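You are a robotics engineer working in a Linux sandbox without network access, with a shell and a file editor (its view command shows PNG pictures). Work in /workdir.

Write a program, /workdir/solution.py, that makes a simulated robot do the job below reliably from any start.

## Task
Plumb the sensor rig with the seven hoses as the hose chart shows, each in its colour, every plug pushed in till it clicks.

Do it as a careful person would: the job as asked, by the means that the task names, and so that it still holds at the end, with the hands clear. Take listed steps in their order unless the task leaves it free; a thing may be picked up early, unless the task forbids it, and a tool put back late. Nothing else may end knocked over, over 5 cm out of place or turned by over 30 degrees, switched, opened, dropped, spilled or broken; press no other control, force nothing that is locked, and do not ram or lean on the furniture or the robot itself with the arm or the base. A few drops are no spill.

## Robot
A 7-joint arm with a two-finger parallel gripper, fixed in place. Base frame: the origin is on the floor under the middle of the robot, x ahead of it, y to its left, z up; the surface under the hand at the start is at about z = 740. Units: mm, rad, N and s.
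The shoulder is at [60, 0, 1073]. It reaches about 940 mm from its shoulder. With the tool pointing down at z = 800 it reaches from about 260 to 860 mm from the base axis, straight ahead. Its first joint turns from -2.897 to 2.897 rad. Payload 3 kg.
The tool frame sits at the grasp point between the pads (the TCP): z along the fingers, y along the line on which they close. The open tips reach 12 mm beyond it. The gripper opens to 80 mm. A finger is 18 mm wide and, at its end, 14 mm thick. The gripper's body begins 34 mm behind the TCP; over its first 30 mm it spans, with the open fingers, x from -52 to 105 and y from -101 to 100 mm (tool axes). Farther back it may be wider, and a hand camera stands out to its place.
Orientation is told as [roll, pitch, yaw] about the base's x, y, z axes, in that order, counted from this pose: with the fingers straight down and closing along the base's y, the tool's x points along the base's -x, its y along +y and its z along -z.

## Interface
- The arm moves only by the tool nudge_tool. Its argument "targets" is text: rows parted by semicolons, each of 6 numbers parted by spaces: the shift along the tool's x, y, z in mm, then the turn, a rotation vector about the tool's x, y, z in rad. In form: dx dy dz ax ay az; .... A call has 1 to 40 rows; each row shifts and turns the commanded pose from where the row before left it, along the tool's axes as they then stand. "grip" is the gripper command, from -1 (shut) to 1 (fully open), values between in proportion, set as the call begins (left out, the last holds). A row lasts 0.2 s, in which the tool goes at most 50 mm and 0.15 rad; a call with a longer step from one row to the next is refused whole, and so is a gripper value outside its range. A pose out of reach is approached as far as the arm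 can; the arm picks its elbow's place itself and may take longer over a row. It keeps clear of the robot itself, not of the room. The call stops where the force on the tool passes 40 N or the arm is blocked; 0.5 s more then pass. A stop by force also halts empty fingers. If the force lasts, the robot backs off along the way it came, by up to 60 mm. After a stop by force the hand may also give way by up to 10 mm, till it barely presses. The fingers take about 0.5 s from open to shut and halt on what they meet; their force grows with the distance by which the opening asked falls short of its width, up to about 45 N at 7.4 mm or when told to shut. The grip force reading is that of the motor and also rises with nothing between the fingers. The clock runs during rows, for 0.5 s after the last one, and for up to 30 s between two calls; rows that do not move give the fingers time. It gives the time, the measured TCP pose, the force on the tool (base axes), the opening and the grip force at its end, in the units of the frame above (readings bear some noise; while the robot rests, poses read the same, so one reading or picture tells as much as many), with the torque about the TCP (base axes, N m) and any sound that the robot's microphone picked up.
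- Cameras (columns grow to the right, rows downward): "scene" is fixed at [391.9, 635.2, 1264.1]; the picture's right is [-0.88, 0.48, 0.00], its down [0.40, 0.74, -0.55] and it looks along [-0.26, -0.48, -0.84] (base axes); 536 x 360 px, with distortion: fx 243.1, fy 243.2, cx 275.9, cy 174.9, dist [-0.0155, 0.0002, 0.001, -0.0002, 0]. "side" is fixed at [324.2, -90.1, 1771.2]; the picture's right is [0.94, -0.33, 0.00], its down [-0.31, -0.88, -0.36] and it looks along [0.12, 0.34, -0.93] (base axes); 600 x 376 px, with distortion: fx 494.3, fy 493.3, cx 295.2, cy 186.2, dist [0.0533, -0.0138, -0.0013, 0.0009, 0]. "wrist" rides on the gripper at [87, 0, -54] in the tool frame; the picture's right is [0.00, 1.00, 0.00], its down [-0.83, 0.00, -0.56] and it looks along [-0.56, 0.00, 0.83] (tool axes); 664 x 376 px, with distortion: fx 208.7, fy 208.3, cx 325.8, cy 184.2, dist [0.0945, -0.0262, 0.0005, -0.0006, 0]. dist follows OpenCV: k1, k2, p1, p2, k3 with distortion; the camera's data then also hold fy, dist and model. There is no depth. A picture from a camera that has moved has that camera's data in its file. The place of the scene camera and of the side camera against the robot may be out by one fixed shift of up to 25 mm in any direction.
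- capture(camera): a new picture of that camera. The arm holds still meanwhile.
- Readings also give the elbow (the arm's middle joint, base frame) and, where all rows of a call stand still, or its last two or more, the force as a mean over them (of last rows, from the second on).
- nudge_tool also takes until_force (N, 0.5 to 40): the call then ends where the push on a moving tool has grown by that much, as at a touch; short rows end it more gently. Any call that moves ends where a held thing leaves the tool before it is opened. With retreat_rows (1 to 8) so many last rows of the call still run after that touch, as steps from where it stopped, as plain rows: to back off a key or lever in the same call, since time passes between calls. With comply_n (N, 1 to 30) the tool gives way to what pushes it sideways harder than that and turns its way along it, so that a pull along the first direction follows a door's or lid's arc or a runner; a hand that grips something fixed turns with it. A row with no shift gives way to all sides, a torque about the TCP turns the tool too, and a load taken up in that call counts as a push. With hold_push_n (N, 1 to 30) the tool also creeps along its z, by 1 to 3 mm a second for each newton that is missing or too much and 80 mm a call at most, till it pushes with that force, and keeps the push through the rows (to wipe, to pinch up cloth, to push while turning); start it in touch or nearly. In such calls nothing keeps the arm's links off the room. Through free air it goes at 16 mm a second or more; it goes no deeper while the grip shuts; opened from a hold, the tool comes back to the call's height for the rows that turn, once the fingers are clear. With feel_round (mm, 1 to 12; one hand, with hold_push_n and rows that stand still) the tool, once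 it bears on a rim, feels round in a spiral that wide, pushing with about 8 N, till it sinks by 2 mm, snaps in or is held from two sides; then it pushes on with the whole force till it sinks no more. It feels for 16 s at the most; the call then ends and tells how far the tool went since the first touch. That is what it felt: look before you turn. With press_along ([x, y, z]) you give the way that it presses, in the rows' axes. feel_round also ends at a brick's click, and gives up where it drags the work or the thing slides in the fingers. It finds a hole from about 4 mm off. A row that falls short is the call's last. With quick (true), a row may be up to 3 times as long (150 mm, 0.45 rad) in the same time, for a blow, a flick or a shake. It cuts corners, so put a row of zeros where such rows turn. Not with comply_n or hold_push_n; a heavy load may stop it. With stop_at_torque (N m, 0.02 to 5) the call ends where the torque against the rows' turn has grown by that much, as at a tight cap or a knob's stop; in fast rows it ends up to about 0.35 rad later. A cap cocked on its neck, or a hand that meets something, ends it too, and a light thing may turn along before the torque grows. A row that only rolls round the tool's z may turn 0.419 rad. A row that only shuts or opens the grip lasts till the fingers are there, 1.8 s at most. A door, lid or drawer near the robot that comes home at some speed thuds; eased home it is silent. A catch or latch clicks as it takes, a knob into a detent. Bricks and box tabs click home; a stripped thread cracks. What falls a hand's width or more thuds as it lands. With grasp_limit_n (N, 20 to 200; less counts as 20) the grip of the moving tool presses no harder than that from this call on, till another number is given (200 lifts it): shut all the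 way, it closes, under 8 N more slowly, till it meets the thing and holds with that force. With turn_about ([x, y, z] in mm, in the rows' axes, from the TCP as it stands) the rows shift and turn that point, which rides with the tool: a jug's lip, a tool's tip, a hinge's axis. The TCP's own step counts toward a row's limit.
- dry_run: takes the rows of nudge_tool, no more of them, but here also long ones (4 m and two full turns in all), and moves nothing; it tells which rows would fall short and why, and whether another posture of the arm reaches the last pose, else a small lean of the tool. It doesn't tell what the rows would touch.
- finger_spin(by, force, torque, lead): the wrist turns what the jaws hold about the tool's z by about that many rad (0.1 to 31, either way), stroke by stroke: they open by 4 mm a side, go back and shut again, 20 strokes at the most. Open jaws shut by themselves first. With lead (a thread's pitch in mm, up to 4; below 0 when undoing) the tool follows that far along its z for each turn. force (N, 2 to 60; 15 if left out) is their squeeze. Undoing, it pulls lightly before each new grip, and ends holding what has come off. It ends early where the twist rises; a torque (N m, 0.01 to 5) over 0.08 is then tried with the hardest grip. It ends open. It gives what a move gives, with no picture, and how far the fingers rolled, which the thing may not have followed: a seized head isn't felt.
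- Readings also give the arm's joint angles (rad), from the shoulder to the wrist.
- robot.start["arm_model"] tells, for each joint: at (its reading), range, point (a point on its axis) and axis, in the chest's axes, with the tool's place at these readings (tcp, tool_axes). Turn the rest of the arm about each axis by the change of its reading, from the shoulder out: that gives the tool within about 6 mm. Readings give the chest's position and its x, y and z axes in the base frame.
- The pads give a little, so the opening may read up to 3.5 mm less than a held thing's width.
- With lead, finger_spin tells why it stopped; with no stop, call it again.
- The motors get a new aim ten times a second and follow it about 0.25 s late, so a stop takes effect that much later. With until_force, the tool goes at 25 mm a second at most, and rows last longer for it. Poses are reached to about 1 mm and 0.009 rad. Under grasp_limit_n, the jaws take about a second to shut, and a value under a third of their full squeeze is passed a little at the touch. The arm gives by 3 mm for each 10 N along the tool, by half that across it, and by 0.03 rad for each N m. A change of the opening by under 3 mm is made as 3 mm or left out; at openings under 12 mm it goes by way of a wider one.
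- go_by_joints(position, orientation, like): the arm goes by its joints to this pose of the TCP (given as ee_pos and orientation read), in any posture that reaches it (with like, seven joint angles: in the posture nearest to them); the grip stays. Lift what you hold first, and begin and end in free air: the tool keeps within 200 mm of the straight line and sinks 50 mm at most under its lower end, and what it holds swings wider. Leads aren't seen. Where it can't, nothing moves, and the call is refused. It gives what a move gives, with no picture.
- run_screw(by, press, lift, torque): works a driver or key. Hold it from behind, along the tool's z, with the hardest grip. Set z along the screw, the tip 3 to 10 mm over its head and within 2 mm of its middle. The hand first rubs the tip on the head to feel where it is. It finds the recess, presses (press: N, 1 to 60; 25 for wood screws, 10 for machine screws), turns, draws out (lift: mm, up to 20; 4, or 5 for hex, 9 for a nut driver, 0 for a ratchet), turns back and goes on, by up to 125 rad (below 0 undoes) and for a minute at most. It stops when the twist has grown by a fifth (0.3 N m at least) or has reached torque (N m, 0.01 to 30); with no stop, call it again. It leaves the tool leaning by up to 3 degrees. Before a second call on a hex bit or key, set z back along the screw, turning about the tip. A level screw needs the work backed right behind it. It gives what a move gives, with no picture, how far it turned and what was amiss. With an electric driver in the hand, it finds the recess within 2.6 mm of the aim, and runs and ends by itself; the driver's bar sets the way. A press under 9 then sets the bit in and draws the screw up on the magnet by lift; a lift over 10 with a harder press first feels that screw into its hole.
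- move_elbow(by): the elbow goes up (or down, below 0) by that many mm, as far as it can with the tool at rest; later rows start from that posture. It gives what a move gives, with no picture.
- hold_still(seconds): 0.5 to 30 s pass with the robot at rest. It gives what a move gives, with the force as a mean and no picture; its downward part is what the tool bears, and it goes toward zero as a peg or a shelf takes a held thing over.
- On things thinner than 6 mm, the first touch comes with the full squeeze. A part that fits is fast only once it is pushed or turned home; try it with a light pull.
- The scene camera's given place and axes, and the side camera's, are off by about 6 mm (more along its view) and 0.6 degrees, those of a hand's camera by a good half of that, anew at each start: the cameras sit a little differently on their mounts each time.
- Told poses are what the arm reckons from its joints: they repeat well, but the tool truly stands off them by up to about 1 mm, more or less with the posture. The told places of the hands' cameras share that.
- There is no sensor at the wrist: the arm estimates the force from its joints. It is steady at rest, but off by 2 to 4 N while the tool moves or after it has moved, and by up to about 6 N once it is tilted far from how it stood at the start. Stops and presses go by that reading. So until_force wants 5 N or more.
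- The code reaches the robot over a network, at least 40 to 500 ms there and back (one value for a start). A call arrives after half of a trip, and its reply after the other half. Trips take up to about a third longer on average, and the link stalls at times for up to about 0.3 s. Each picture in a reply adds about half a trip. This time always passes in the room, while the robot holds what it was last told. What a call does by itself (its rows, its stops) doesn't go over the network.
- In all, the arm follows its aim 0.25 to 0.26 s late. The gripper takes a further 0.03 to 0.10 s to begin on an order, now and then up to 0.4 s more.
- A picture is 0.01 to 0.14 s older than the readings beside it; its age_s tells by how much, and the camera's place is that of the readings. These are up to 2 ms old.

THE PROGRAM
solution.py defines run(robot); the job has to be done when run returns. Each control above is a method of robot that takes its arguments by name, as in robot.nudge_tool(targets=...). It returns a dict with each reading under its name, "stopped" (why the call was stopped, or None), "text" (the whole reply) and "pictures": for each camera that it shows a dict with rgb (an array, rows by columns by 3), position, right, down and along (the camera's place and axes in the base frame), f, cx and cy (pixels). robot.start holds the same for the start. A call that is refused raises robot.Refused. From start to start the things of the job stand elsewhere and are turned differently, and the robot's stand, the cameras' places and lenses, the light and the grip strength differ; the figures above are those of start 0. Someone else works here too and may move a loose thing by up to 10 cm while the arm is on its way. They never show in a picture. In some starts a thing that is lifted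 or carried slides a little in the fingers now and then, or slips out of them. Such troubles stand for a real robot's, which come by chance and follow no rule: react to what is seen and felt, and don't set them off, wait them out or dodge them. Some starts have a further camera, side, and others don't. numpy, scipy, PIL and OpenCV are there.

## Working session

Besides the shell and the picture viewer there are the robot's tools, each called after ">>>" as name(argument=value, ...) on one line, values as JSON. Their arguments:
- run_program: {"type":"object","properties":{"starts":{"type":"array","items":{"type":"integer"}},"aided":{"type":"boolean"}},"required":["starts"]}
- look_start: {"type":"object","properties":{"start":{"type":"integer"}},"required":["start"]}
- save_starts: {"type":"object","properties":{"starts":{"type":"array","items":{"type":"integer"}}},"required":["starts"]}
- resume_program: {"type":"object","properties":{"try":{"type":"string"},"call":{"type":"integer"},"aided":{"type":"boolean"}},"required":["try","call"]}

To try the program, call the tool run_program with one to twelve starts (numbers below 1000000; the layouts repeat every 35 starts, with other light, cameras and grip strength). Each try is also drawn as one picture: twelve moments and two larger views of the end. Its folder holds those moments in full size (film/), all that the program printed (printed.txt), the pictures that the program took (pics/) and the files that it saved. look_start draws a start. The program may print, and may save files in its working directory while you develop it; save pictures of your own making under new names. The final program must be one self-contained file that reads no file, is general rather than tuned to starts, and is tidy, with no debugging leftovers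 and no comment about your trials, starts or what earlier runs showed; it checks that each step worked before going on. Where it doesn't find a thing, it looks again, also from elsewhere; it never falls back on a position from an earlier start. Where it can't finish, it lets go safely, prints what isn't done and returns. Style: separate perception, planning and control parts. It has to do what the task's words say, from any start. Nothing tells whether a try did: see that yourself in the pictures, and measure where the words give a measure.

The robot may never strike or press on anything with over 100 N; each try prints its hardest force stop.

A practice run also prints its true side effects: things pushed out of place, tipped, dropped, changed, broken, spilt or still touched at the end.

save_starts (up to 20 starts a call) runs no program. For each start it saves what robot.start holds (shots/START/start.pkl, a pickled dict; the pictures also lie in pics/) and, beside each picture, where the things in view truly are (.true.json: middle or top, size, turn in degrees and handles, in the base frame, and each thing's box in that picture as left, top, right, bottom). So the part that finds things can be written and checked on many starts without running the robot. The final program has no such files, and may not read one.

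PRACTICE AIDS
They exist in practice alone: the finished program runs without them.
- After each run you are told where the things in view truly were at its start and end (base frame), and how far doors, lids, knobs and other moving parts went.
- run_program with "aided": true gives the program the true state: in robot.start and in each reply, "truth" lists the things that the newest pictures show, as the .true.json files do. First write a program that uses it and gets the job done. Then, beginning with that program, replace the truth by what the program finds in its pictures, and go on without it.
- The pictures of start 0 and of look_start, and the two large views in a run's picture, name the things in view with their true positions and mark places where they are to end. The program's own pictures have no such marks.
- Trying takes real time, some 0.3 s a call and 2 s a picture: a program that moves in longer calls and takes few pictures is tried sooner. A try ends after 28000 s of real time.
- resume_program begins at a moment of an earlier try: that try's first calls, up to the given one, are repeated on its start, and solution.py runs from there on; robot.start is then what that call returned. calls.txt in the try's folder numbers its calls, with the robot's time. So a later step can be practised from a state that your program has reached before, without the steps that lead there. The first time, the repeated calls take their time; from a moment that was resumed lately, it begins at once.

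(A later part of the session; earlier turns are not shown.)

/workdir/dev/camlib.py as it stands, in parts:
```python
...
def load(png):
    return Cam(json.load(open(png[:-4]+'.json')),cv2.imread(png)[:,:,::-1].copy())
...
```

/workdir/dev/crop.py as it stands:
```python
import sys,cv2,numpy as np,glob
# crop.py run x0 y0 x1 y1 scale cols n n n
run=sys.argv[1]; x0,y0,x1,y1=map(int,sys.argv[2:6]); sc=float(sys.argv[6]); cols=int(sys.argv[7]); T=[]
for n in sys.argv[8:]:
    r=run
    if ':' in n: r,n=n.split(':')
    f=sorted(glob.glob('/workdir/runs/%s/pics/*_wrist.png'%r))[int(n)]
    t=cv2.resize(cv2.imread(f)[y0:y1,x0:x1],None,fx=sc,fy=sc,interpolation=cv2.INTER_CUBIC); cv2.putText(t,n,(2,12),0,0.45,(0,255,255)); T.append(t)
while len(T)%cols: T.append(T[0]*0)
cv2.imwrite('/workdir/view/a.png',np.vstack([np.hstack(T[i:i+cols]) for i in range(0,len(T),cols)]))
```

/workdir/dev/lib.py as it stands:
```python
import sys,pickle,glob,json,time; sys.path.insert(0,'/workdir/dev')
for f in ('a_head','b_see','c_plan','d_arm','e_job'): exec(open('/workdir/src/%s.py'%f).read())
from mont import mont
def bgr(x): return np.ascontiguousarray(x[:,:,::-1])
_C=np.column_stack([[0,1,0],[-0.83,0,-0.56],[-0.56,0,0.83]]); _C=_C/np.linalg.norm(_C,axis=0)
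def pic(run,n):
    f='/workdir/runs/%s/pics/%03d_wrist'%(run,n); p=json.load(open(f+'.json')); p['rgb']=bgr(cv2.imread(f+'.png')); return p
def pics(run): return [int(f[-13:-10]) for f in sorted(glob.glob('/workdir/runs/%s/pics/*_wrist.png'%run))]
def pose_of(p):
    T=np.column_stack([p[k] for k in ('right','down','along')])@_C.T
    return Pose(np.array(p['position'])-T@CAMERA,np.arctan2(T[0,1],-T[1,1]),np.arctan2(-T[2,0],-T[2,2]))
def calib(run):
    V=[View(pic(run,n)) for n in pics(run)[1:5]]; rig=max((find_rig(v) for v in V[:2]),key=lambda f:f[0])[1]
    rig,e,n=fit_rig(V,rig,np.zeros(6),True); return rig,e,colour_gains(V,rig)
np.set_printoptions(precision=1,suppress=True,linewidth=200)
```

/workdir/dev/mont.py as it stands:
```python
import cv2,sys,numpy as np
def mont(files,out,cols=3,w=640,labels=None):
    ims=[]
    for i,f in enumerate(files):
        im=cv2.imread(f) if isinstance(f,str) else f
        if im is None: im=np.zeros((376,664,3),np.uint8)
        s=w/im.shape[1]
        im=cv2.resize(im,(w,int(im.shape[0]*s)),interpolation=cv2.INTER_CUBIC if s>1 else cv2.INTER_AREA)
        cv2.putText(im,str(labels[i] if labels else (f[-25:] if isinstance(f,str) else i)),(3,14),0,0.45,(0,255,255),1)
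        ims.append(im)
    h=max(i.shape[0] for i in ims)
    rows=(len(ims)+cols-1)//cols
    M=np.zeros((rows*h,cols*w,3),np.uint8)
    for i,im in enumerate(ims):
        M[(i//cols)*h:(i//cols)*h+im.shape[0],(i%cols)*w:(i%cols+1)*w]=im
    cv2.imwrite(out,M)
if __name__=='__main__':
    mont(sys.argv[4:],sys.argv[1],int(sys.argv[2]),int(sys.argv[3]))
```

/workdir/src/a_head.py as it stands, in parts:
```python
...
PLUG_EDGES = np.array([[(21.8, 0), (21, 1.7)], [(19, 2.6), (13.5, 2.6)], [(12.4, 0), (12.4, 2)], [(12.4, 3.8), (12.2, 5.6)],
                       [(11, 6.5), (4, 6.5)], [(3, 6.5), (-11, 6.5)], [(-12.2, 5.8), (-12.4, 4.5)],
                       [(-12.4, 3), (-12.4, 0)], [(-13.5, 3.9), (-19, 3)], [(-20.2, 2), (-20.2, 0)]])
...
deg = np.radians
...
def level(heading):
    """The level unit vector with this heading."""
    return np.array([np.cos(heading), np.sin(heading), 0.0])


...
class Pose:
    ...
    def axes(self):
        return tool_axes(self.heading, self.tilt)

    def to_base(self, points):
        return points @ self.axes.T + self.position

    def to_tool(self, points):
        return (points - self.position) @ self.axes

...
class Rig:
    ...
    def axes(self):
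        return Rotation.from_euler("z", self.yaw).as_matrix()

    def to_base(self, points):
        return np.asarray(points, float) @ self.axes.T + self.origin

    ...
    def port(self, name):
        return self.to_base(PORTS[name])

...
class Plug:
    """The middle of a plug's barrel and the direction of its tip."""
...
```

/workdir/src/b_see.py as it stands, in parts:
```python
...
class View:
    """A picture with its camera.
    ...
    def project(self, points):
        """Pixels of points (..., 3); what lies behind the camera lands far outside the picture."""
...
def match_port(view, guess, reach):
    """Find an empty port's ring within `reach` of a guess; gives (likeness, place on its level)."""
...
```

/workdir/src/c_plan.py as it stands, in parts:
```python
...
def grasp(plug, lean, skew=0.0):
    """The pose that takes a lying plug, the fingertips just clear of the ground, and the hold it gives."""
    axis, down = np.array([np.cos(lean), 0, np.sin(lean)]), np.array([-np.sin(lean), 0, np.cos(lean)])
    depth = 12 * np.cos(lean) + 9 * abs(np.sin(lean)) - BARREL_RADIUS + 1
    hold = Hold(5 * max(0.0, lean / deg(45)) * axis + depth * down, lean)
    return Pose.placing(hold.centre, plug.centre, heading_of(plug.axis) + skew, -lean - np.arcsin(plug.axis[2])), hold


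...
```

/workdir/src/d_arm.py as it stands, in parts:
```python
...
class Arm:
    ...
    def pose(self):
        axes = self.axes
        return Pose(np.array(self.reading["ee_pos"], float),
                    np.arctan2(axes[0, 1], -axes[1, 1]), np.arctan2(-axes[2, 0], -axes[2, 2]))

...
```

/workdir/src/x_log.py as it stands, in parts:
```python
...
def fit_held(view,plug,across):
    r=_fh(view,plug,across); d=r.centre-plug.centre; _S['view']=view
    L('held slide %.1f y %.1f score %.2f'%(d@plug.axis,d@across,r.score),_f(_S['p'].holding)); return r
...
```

```bash
cd /workdir; for r in 006 007 010; do echo == $r; grep -n -B2 -A3 feel_round runs/${r}_start0/solution.py | cut -c1-200 | head -24; grep -i "felt\|feel\|sank\|first touch" runs/${r}_start0/printed.txt | cut -c1-400 | head -5; done; python3 dev/crop.py 015_start0 266 130 386 270 3.3 3 27 37 47 52 57 015_start5:15
```

```text
== 006
77-    a.move(P+UP*30-R2@tip,R2); look('turned')
78-    a.move(P+UP*3-R2@tip,R2)
79:    a.nudge([np.zeros(6)]*5,hold_push_n=30,feel_round=4,press_along=list(d)); print(a.last['text'])
80-    look('in')
81-    a.grip(28); a.show('open')
82-    a.move(a.p-a.R[:,2]*30+UP*10); a.move(a.p+UP*150-fw*40); look('end',('side','scene'))
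== 007
79-        a.nudge([np.r_[a.R.T@(UP*10),0,0,0],np.r_[a.R.T@(hv*11.7),0,0,0]]); st('over',col); a.snap('wrist')
80-        d=a.R.T@-UP
81:        a.nudge([np.zeros(6)]*5,hold_push_n=30,feel_round=4,press_along=list(d)); st('pressed',col); print(a.last['text'].split('\n')[8:]); a.snap('wrist')
82-        a.grip(26); a.move(a.p+UP*40-hv*5); a.move(a.p+UP*100); st('end',col)
83-    a.snap('side')
84-    a.save()
pressed F [-0.77, -2.75, 6.91] w 11.5 45.1 tcp [501.  161.6 800.9] in hand [-2.2  0.4  9.2] tilt 41 [773.0, 813.0] | other [322.0, 245.0, 757.0] 79  stopped in row 5: it sank and bears again, or is h
['joint angles: [0.635, 0.403, -0.333, 2.325, 0.698, 0.731, -2.644]', 'elbow: [234.1, 94.0, 1332.8]', "joints allow a turn about the tool's z of: [4.887, -1.047]", 'the tool went since the first touch: [11.0, -4.1, -15.9]', 'chest position: [-0.1, 0.2, 1073.1]', 'chest axes: [[1.0, 0.0, -0.0001], [0.0, 1.0, 0.0], [0.0001, 0.0, 1.0]]', 'stopped in row 5: it sank and bears again, or is held from two
pressed F [1.05, -1.24, 11.68] w 11.3 45.2 tcp [489.7 264.2 804.8] in hand [ 1.  -0.1 10.1] tilt 49 [776.0, 813.0] | other [360.0, 296.0, 758.0] 70  stopped in row 5: it sank and bears again, or is h
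['joint angles: [0.48, 0.417, 0.014, 2.265, 0.565, 0.644, -2.351]', 'elbow: [239.9, 95.1, 1328.0]', "joints allow a turn about the tool's z of: [4.712, -2.443]", 'the tool went since the first touch: [8.5, -3.3, -10.1]', 'chest position: [-0.3, 0.1, 1073.1]', 'chest axes: [[1.0, 0.0, 0.0001], [0.0, 1.0, 0.0001], [-0.0001, -0.0001, 1.0]]', 'stopped in row 5: it sank and bears again, or is held from
== 010
87-        for dx,dy in ((0,0),(3,0),(-3,0),(0,3),(0,-3),(2.5,2.5)) if col=='yellow' else ((2,-2),):
88-            a.move(P+UP*2+hv*dx+yv*dy-a.R@tip); a.move(P+UP*0+hv*dx+yv*dy-a.R@tip); st('over %s %s'%(dx,dy)); t_=a.last['time_s']
89:            a.nudge([np.zeros(6)]*40,hold_push_n=10 if col=='yellow' else 30,feel_round=5,press_along=list(d)); st('   felt %.1f'%(a.last['time_s']-t_)); print(a.last['text'][:260].replace('\n',' '
90-            if col=='yellow': a.move(a.p+UP*8); st('   up')
91-        if col=='yellow':
92:            a.move(P+UP*0-a.R@tip); a.nudge([np.zeros(6)]*40,hold_push_n=30,feel_round=5,press_along=list(d)); st('   final'); print(a.last['text'][:260].replace('\n',' '))
93-        a.snap('wrist')
94-        a.grip(24); a.move(a.p+UP*60); st('end'); a.snap('wrist'); a.snap('scene')
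95-    a.save()
   felt 18.5 F [ 1.4 -1.7  7.3] 11.5 tip [ -5.9   0.7 -17.2] true c [-5.1  0.2  4.2] in hand [3.7 0.4 7. ] tilt 88  
   felt 18.4 F [ 1.  -1.5  7.4] 11.5 tip [ -2.2  -0.6 -17.5] true c [-2.4 -1.1  4.2] in hand [2.7 0.5 6.8] tilt 88  
   felt 18.3 F [ 0.7 -1.8  7.3] 11.5 tip [ -8.3   0.8 -18.3] true c [-8.3  0.5  4.2] in hand [2.8 0.2 6. ] tilt 90  
   felt 18.4 F [ 0.9 -1.9  7.6] 11.5 tip [ -2.7   0.8 -18.3] true c [-2.9  0.2  4.2] in hand [2.6 0.5 6. ] tilt 90  
   felt 18.4 F [ 0.5 -1.5  7.5] 11.5 tip [ -7.1  -1.4 -18.1] true c [-6.9 -1.2  4.2] in hand [ 3.  -0.3  6.2] tilt 90  
```

View /workdir/view/a.png

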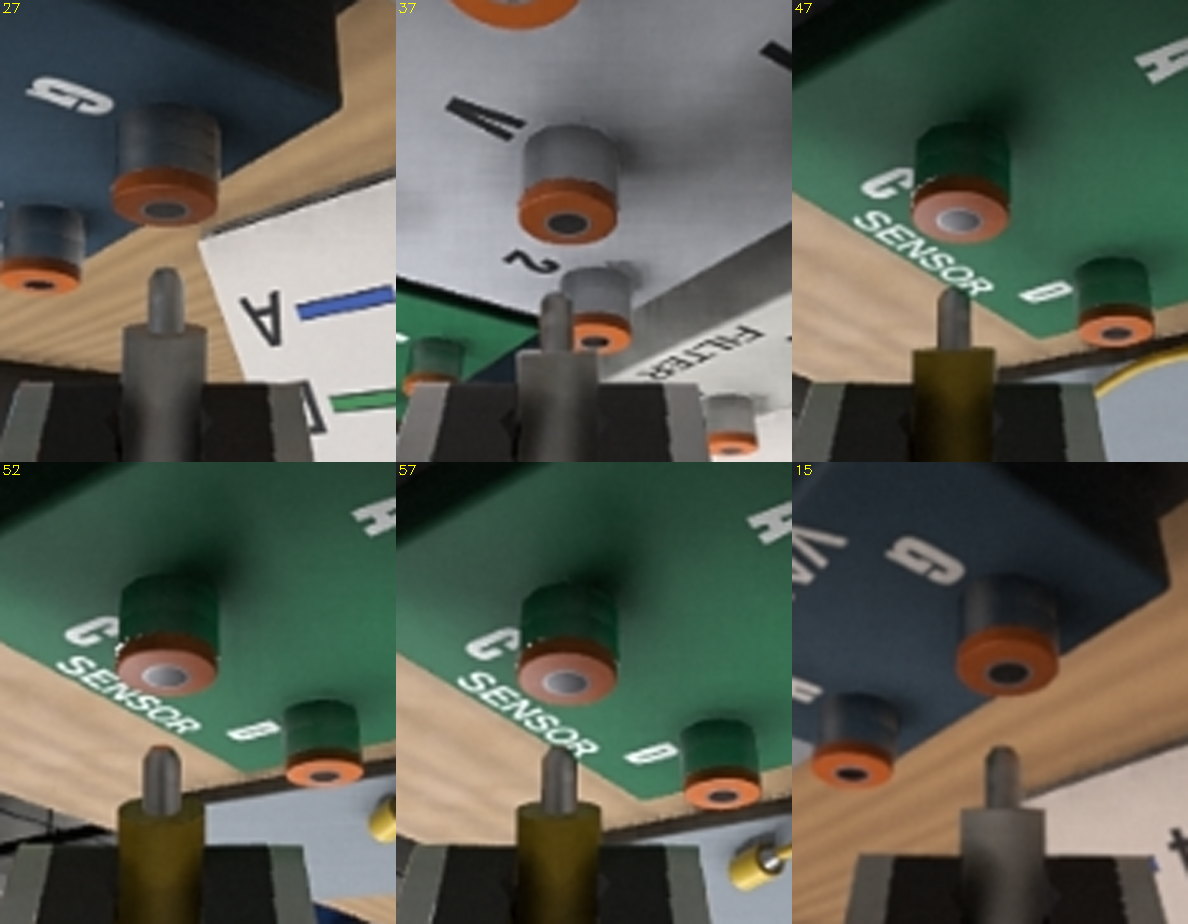

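```bash
cd /workdir; cat > /tmp/t4.py <<'EOF'
exec(open('/workdir/dev/lib.py').read())
T=[]
cases=[('015_start0',27,'G',35),('015_start0',37,'V',45),('015_start0',47,'C',45),('015_start0',52,'C',40),('015_start0',67,'4',45),('015_start5',15,'G',45)]
C={}
for run,k,name,lean in cases:
    if run not in C: C[run]=calib(run)
    rig,e,g=C[run]; p=pic(run,pics(run)[k]); v=View(p,e,g); pose=pose_of(p)
    hold=grasp(Plug(np.zeros(3),level(0)),deg(lean))[1]; across=pose.axes[:,1]
    pl=fit_held(v,Plug(pose.to_base(hold.centre),pose.axes@hold.axis),across); sc,seen=match_port(v,rig.port(name),5.)
    x0,y0,S=276,150,5; im=cv2.resize(bgr(p['rgb'])[y0:y0+120,x0:x0+80],None,fx=S,fy=S,interpolation=cv2.INTER_CUBIC)
    px=lambda P:((v.project(np.array(P))-[x0,y0]+0.5)*S).round().astype(np.int32)
    for s in (1,-1):
        for a,b in PLUG_EDGES: cv2.polylines(im,[px([pl.centre+q[0]*pl.axis+s*q[1]*across for q in (a,b)])],False,(0,255,0),1)
    for r in (3.2,7.5): cv2.polylines(im,[px([seen+r*level(a) for a in np.linspace(0,6.28,30)])],True,(255,255,0),1)
    T.append(im); print(e[:3],np.degrees(e[3:]),rig.origin,pose.to_tool(pl.centre),pose.to_tool(seen))
cv2.imwrite('view/a.png',np.vstack([np.hstack(T[:3]),np.hstack(T[3:])]))
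EOF
python3 /tmp/t4.py
```

```text
[ 4.4 -0.4 -1.7] [-0.1  0.3 -0.5] [478.1 224.1 738.5] [ 0.5  0.2 12. ] [22.5 -0.2 33.1]
[ 4.4 -0.4 -1.7] [-0.1  0.3 -0.5] [478.1 224.1 738.5] [-2.5 -0.3 10.7] [18.2  0.7 35.1]
[ 4.4 -0.4 -1.7] [-0.1  0.3 -0.5] [478.1 224.1 738.5] [-2.8 -0.4 10.4] [17.4 -0.5 37.1]
[ 4.4 -0.4 -1.7] [-0.1  0.3 -0.5] [478.1 224.1 738.5] [-1.8 -0.3 10.9] [20.3 -0.6 35. ]
[ 4.4 -0.4 -1.7] [-0.1  0.3 -0.5] [478.1 224.1 738.5] [-3.2 -0.4 10. ] [20.   0.3 36.2]
[-2.8  0.8 -0.5] [ 0.3  0.4 -0.6] [ 451.7 -101.3  740.3] [-2.7 -0.2 10.6] [19.9  1.1 35.6]
```

View /workdir/view/a.png

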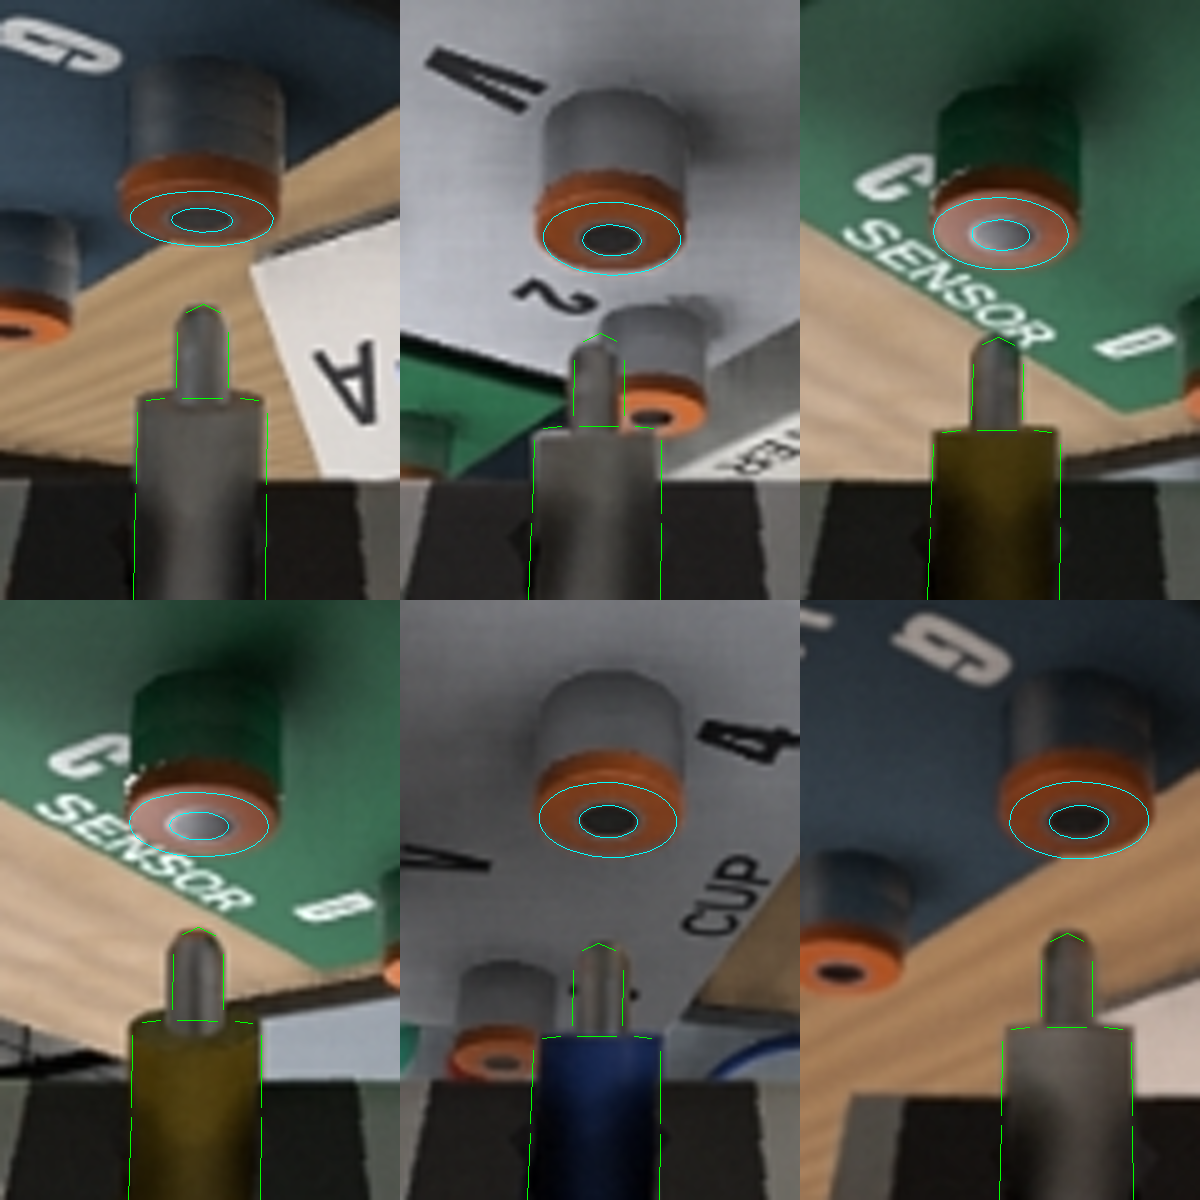

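```bash
cd /workdir; awk '$1>628' runs/015_start0/log.txt | grep -v "plan_lay\|loose_plugs" | awk '/held slide/{n=0} {n++} /#[0-9]* rim/{ if ((n<5 || n>10) && $0 !~ /snap/) next} {print}' | sed 's/stopped in.*/STOP/' | cut -c1-150 | uniq -c -f1 | cut -c6- | head -75; python3 dev/crop.py 015_start0 130 40 530 376 1.0 3 68 69 70 72 75 78
```

```text
 1  629.1      #451 rim [14.3  0.3 -6.9] home [-0.1  0.3  0.5] F [-5.  -5.5 18. ] 11.8 snap 
 1  629.1 push_home True
 1  632.2 insert [. 4 Ins(Pose([-33.3 -34.4  83.4] h285 t20))] -> None
 1  636.0    pic 68
 1  637.5    pic 69
 1  643.7    pic 70
 1  647.1      #466 Pose([-96.3 179.1  24.6] h83 t-45) F [1.1, -0.5, -1.8] 26.7  STOP
 1  648.8 pick  -> Plug([-96.4 184.2  14.5] h83 r0 s0.91)
 1  648.8 plan_insertion  -> Ins(Pose([  25.7 -114.4   73.4] h295 t20))
 1  658.7 carry  -> None
 1  658.7    pic 71
 1  658.7 rig moved [-0.9 -0.6  0. ] 0.16
 1  660.9    pic 72
 1  660.9 held slide 0.1 y 0.3 score 0.70 Hold([-3.1  0.  10.1] 45)
 1  660.9 port A score 0.89 [ 0.1 -0.2 -0. ] pic 72
 1  665.5      #477 rim [-0.9 -0.3  0.7] home [-15.7  -0.3   8. ] F [-1.9 -0.9 -1.3] 12.2  
 1  668.5      #478 rim [14.6 -0.1 -1.9] home [-0.2 -0.1  5.4] F [-1.6 -1.4  0.1] 12.0  
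 1  669.8      #479 rim [15.4 -0.4 -1.6] home [ 0.6 -0.4  5.7] F [-1.2 -1.2  0.1] 11.3  
 1  671.4      #480 rim [16.7 -0.1 -6.1] home [ 1.9 -0.1  1.2] F [ 1.5 -2.   7.2] 11.3  
 1  672.5      #481 rim [16.8 -0.  -6.1] home [ 2.  -0.   1.2] F [-1.1 -4.3 15.8] 11.3  
 1  673.7      #482 rim [17.  -0.1 -6.2] home [ 2.2 -0.1  1.1] F [-2.4 -5.6 21.2] 11.3  
 1  690.1 push_home False
 1  691.7 insert TROUBLE the plug did not click into port A
 1  691.7 plan_set_down  -> Plug([-86.9 175.   14.5] h104 r0 s0.00)
 1  698.2      #498 Pose([-80.6 163.7  50.9] h105 t-45) F [14.1, -6.6, 3.4] 11.3  
 1  699.8      #499 Pose([-81.3 163.6  44.6] h105 t-44) F [5.3, -0.2, 5.7] 11.5  STOP
 1  703.2 set_down  -> None
 1  708.4      #505 Pose([-138.8  135.8  204. ] h179 t-12) F [-0.1, 1.5, -2.1] 27.5 thud 
 1  708.4    pic 73
 1  710.4    pic 74
 1  713.8    pic 75
 1  715.9    pic 76
 1  718.0    pic 77
 1  749.8    pic 78
 1  752.0    pic 79
 1  752.0    dry no
 1  753.4    pic 80
 1  765.7    pic 81
 1  768.0    pic 82
 1  768.0    dry no
 1  769.5    pic 83
 1  781.8    pic 84
 1  783.9    pic 85
 1  786.0    pic 86
 1  819.3    pic 87
 1  821.4    pic 88
 1  821.4    dry no
 1  823.5    pic 89
 9  823.5    dry no
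 1  834.5 pick TROUBLE a pose was out of reach
 1  840.2    pic 90
 1  842.4    pic 91
 1  845.2    pic 92
 1  846.5    pic 93
 1  847.9    pic 94
 1  880.4    pic 95
 1  882.1    pic 96
 1  882.1    dry no
 1  883.5    pic 97
 1  898.1    pic 98
 1  899.5    pic 99
 1  899.5    dry no
 1  901.0    pic 100
 1  911.4    pic 101
 1  913.5    pic 102
 1  915.7    pic 103
 1  949.0    pic 104
 1  951.1    pic 105
 1  951.1    dry no
 1  953.3    pic 106
 9  953.3    dry no
 1  970.0    pic 107
 1  970.0 pick TROUBLE the blue plug is no longer where it was
 9  973.1    dry no
 1  975.2 plumb [. blue 4A] -> None
```

View /workdir/view/a.png

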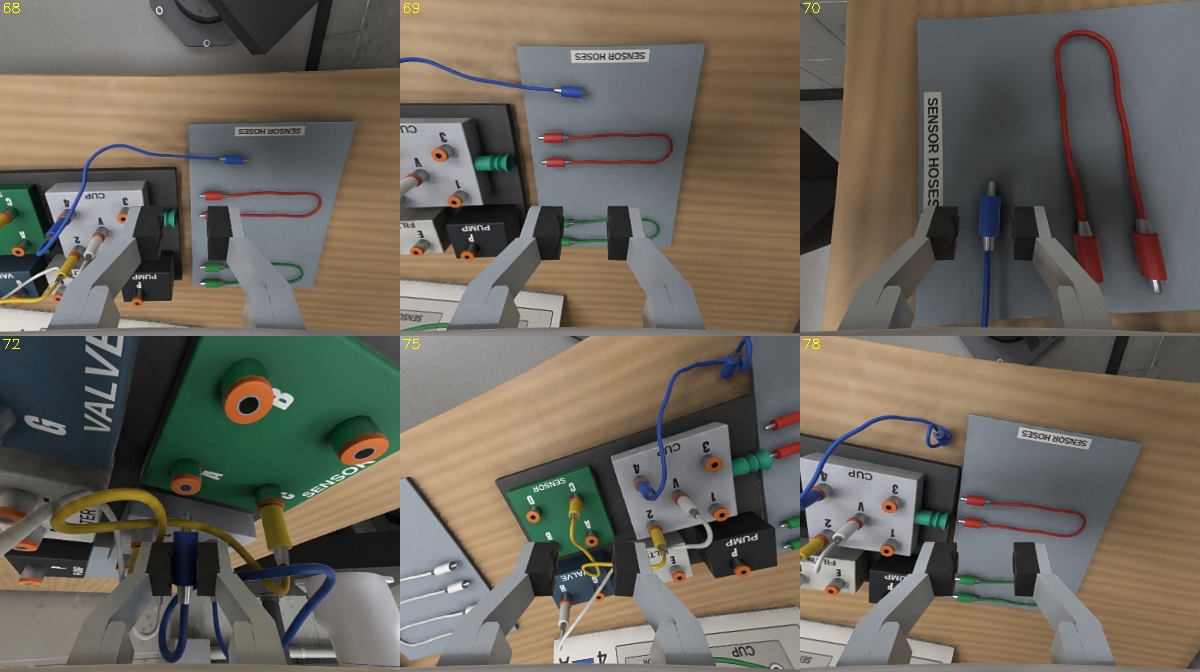

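```bash
cd /workdir; cat dev/t_det.py | head -40; cat > /tmp/t5.py <<'EOF'
exec(open('/workdir/dev/lib.py').read())
T=[]
for run,k in [('015_start0',16),('015_start5',13),('015_start12',13),('015_start19',13),('011_start29',9),('011_start26',9)]:
    rig,e,g=calib(run); p=pic(run,pics(run)[k]); rgb=cv2.GaussianBlur(p['rgb']*g,(0,0),0.6).astype(np.float32)[60:330,170:480]
    l=np.log(rgb+25); a=l.min(-1)/0.35; b=(l.min(-1)-2*(l.max(-1)-l.min(-1)))/0.5
    sh=lambda x:cv2.cvtColor(((x-np.median(x))*90+100).clip(0,255).astype(np.uint8),cv2.COLOR_GRAY2BGR)
    T.append(np.vstack([bgr(rgb.clip(0,255).astype(np.uint8)),sh(a),sh(b)])); print(run,np.round(g*100))
cv2.imwrite('view/a.png',cv2.resize(np.hstack(T),None,fx=0.8,fy=0.8,interpolation=cv2.INTER_AREA))
EOF
python3 /tmp/t5.py
```

```text
exec(open('/workdir/dev/lib.py').read())
np.set_printoptions(precision=1,suppress=True,linewidth=200)
def covers(p,w=28):
    R=np.column_stack([p[k] for k in ('right','down','along')]); C=np.column_stack([[0,1,0],[-0.83,0,-0.56],[-0.56,0,0.83]]); C/=np.linalg.norm(C,axis=0)
    T=R@C.T; t=np.array(p['position'])-T@[87,0,-54]
    return [c@T.T+t for c in finger_corners(w)+[np.array([(x,y,z) for x,z in ((22,-33),(22,-45),(-21,-33)) for y in range(-100,101,10)],float)]]
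for s in (5,10,12,19,26,29,33,22):
    L=pickle.load(open(f'/workdir/runs/011_start{s}/log.pkl','rb')); rig=Rig(*L['rig']); e=L['e']
    g=colour_gains([View(p,e) for p in L['cal']],rig)
    M=[View(p,e,g,covers(p)) for p in L['mats']]
    if s==10: cv2.imwrite('view/a.png',np.hstack([np.nan_to_num((M[2].likeness('white')-12)*60),np.nan_to_num(M[1].likeness('green')*200,nan=100)]))
    T=[t for t in L['truth'] if 'plug' in t['name']]
    for col in ('red','yellow','blue','green','white'):
        vs=M[2:] if col=='white' else M[:2]; t=time.process_time()
        G=barrel_guesses(vs,col,rig,rig.to_base((0,-330 if col=='white' else 190,0)),190,[754.5]); t1=time.process_time()
        out=[]
        for gs in G:
            p=fit_plug(vs,col,gs,754.5); P=[np.array(t['centre']) for t in T if t['name'].startswith(col)]
            d=min([p.centre+p.axis-q for q in P],key=np.linalg.norm) if P else np.zeros(3)
            if p.score>0.1 or 'X' not in ('X' if np.linalg.norm(d)>6 else '') and P: out.append('%.2f/%.2f/%.2f%s%s'%(gs.score,p.score,hose_behind(vs,col,p),'' if p.axis@(rig.origin-p.centre)>0 else 'REV','X%s'%rig.to_rig(p.centre)[:2].round() if np.linalg.norm(d)>6 else '(%.1f,%.1f)'%(d@p.axis,np.cross(p.axis,d)[2]) if P else ''))
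        print(s,col,'%.1f %.1f'%(t1-t,time.process_time()-t1),*out)
015_start0 [ 99. 102.  99.]
015_start5 [ 92. 103. 106.]
015_start12 [ 93. 100. 109.]
015_start19 [ 95. 101. 105.]Traceback (most recent call last):
  File "/tmp/t5.py", line 4, in <module>
    rig,e,g=calib(run); p=pic(run,pics(run)[k]); rgb=cv2.GaussianBlur(p['rgb']*g,(0,0),0.6).astype(np.float32)[60:330,170:480]
                                  ~~~~~~~~~^^^
IndexError: list index out of range
```

View /workdir/view/a.png

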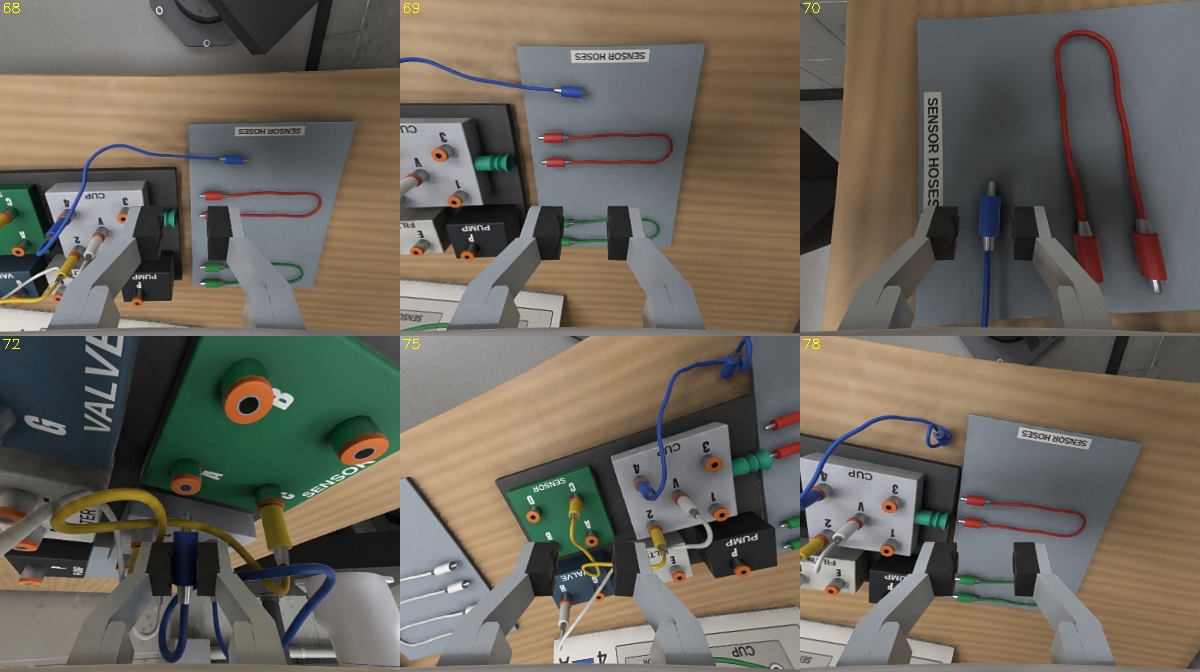

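```bash
cd /workdir; sed -i "s/('011_start29',9),('011_start26',9)/('015_start5',31),('015_start0',9)/" /tmp/t5.py; python3 /tmp/t5.py; grep -n "pic [0-9]*$\|pick" runs/015_start5/log.txt | sed 's/^[0-9]*: *//' | cut -c1-50 | tr '\n' ' ' | cut -c1-1500
```

```text
015_start0 [ 99. 102.  99.]
015_start5 [ 92. 103. 106.]
015_start12 [ 93. 100. 109.]
015_start19 [ 95. 101. 105.]
015_start5 [ 92. 103. 106.]
015_start0 [ 99. 102.  99.]
5.4    pic 1 8.3    pic 2 11.3    pic 3 13.4    pic 4 16.6    pic 5 17.9    pic 6 20.0    pic 7 37.2    pic 8 39.3    pic 9 40.8    pic 10 49.1    pic 11 51.2    pic 12 58.4    pic 13 63.8 pick  -> Plug([ -28.3 -284.9   14.5] h91 r0 s 74.9    pic 14 76.7    pic 15 76.7 port G score 0.91 [-1.3 -0.2 -0. ] pic 15 121.9    pic 16 123.9    pic 17 130.8    pic 18 136.1 pick  -> Plug([  21.  -312.7   14.5] h53 r0  147.2    pic 19 149.1    pic 20 149.1 port G score 0.91 [-1.  -0.4 -0. ] pic 20 193.9    pic 21 195.2    pic 22 202.1    pic 23 207.6 pick  -> Plug([   0.6 -303.8   14.5] h64 r0  218.3    pic 24 220.3    pic 25 220.3 port G score 0.91 [-0.7 -0.4 -0. ] pic 25 264.0    pic 26 265.4    pic 27 269.3    pic 28 271.4    pic 29 272.7    pic 30 296.9    pic 31 298.4    pic 32 299.7    pic 33 311.8    pic 34 313.9    pic 35 317.2    pic 36 318.6    pic 37 326.8    pic 38 326.8 pick TROUBLE the white plug is no longer whe 335.2    pic 39 336.5    pic 40 344.7    pic 41 344.7 pick TROUBLE the white plug is no longer whe 351.6    pic 42 352.8    pic 43 362.7    pic 44 362.7 pick TROUBLE the white plug is no longer whe 371.7    pic 45 372.9    pic 46 380.4    pic 47 380.4 pick TROUBLE the white plug is no longer whe 386.6    pic 48 387.9    pic 49 396.0    pic 50 396.0 pick TROUBLE the white plug is no longer whe 403.5    pic 51 405.0    pic 52 412.3    pic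 53 417.5 pick  -> Plug([-117.6 -284.4   14.5] h87 r0  
```

View /workdir/view/a.png

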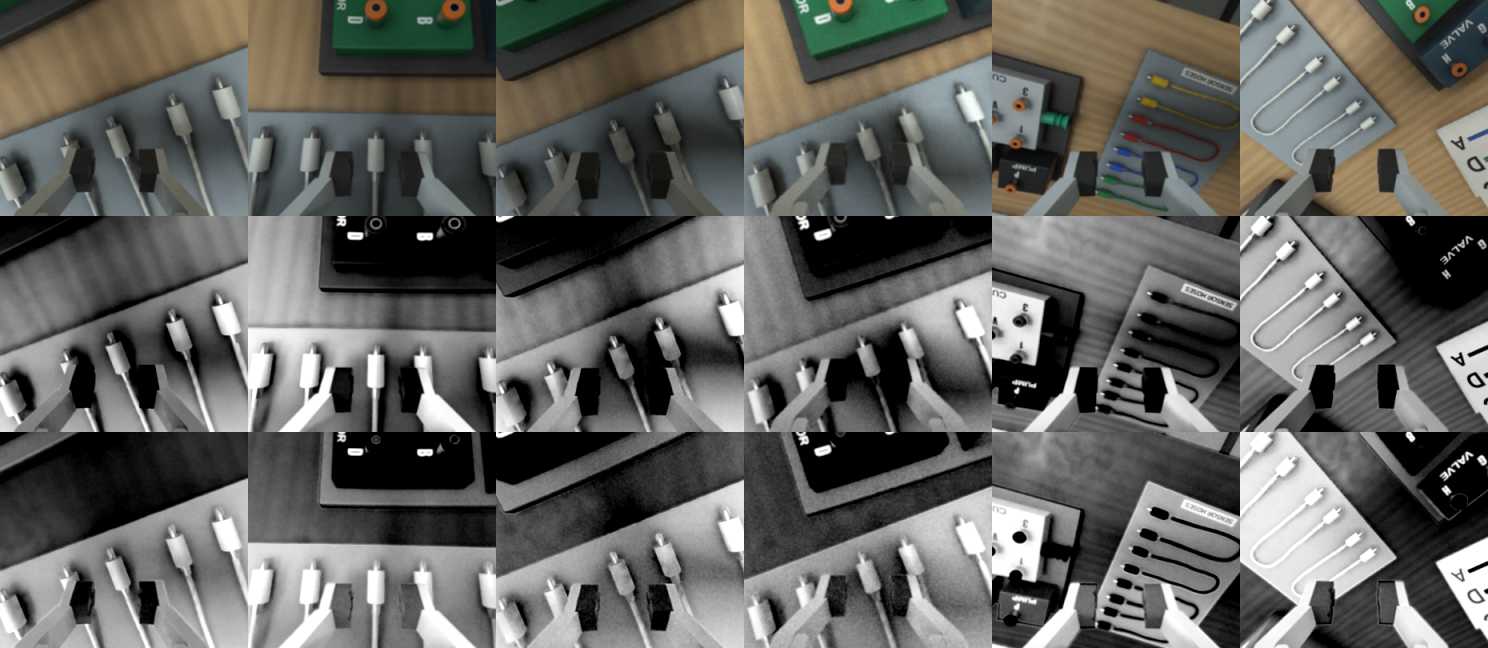

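```bash
cd /workdir; python3 - <<'EOF'
import pickle,glob,json,numpy as np
np.set_printoptions(precision=1,suppress=True,linewidth=200)
Z=set();C=[]
for s in range(35):
    for f in glob.glob(f'shots/{s}/pics/*.true.json'):
        d=json.load(open(f)); d=d if isinstance(d,list) else d.get('things',d)
        for t in d:
            if 'plug' in t['name']: Z.add((t.get('centre') or t.get('middle'))[2])
    st=pickle.load(open(f'shots/{s}/start.pkl','rb')); C.append(st['chest position'])
print(Z,np.ptp(np.array(C),axis=0))
m=st['arm_model']; print(m.keys())
for k,v in m.items():
    if isinstance(v,list) and isinstance(v[0],dict):
        for j in v: print(j)
    else: print(k,v)
EOF
```

```text
{754.0} [0.4 0.3 0.5]
dict_keys(['at', 'range', 'point', 'axis', 'slides', 'tcp', 'tool_axes'])
at [1.00845, -0.0562, 0.00192, 2.1588, -0.00122, 1.04004, 1.0081]
range [[-2.86234, 2.86234], [-1.72788, 1.72788], [-2.86234, 2.86234], [0.10472, 3.03687], [-2.86234, 2.86234], [-0.57596, 3.12414], [-3.64774, 2.07694]]
point [[60.0, 0.0, 0.0], [60.0, 0.0, 0.0], [50.5, -15.0, 315.5], [94.3, 54.8, 320.1], [292.5, 370.5, 196.5], [292.5, 370.5, 196.5], [339.3, 445.0, 89.4]]
axis [[0.0, 0.0, 1.0], [-0.846, 0.5332, 0.0], [-0.0299, -0.0475, 0.9984], [-0.847, 0.5315, -0.0001], [0.4582, 0.73, -0.5071], [-0.8474, 0.531, -0.0012], [0.0005, -0.0015, -1.0]]
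slides [False, False, False, False, False, False, False]
tcp [339.3, 444.8, -10.6]
tool_axes [[-1.0, -0.0029, -0.0005], [-0.0029, 1.0, -0.0015], [0.0005, -0.0015, -1.0]]
```

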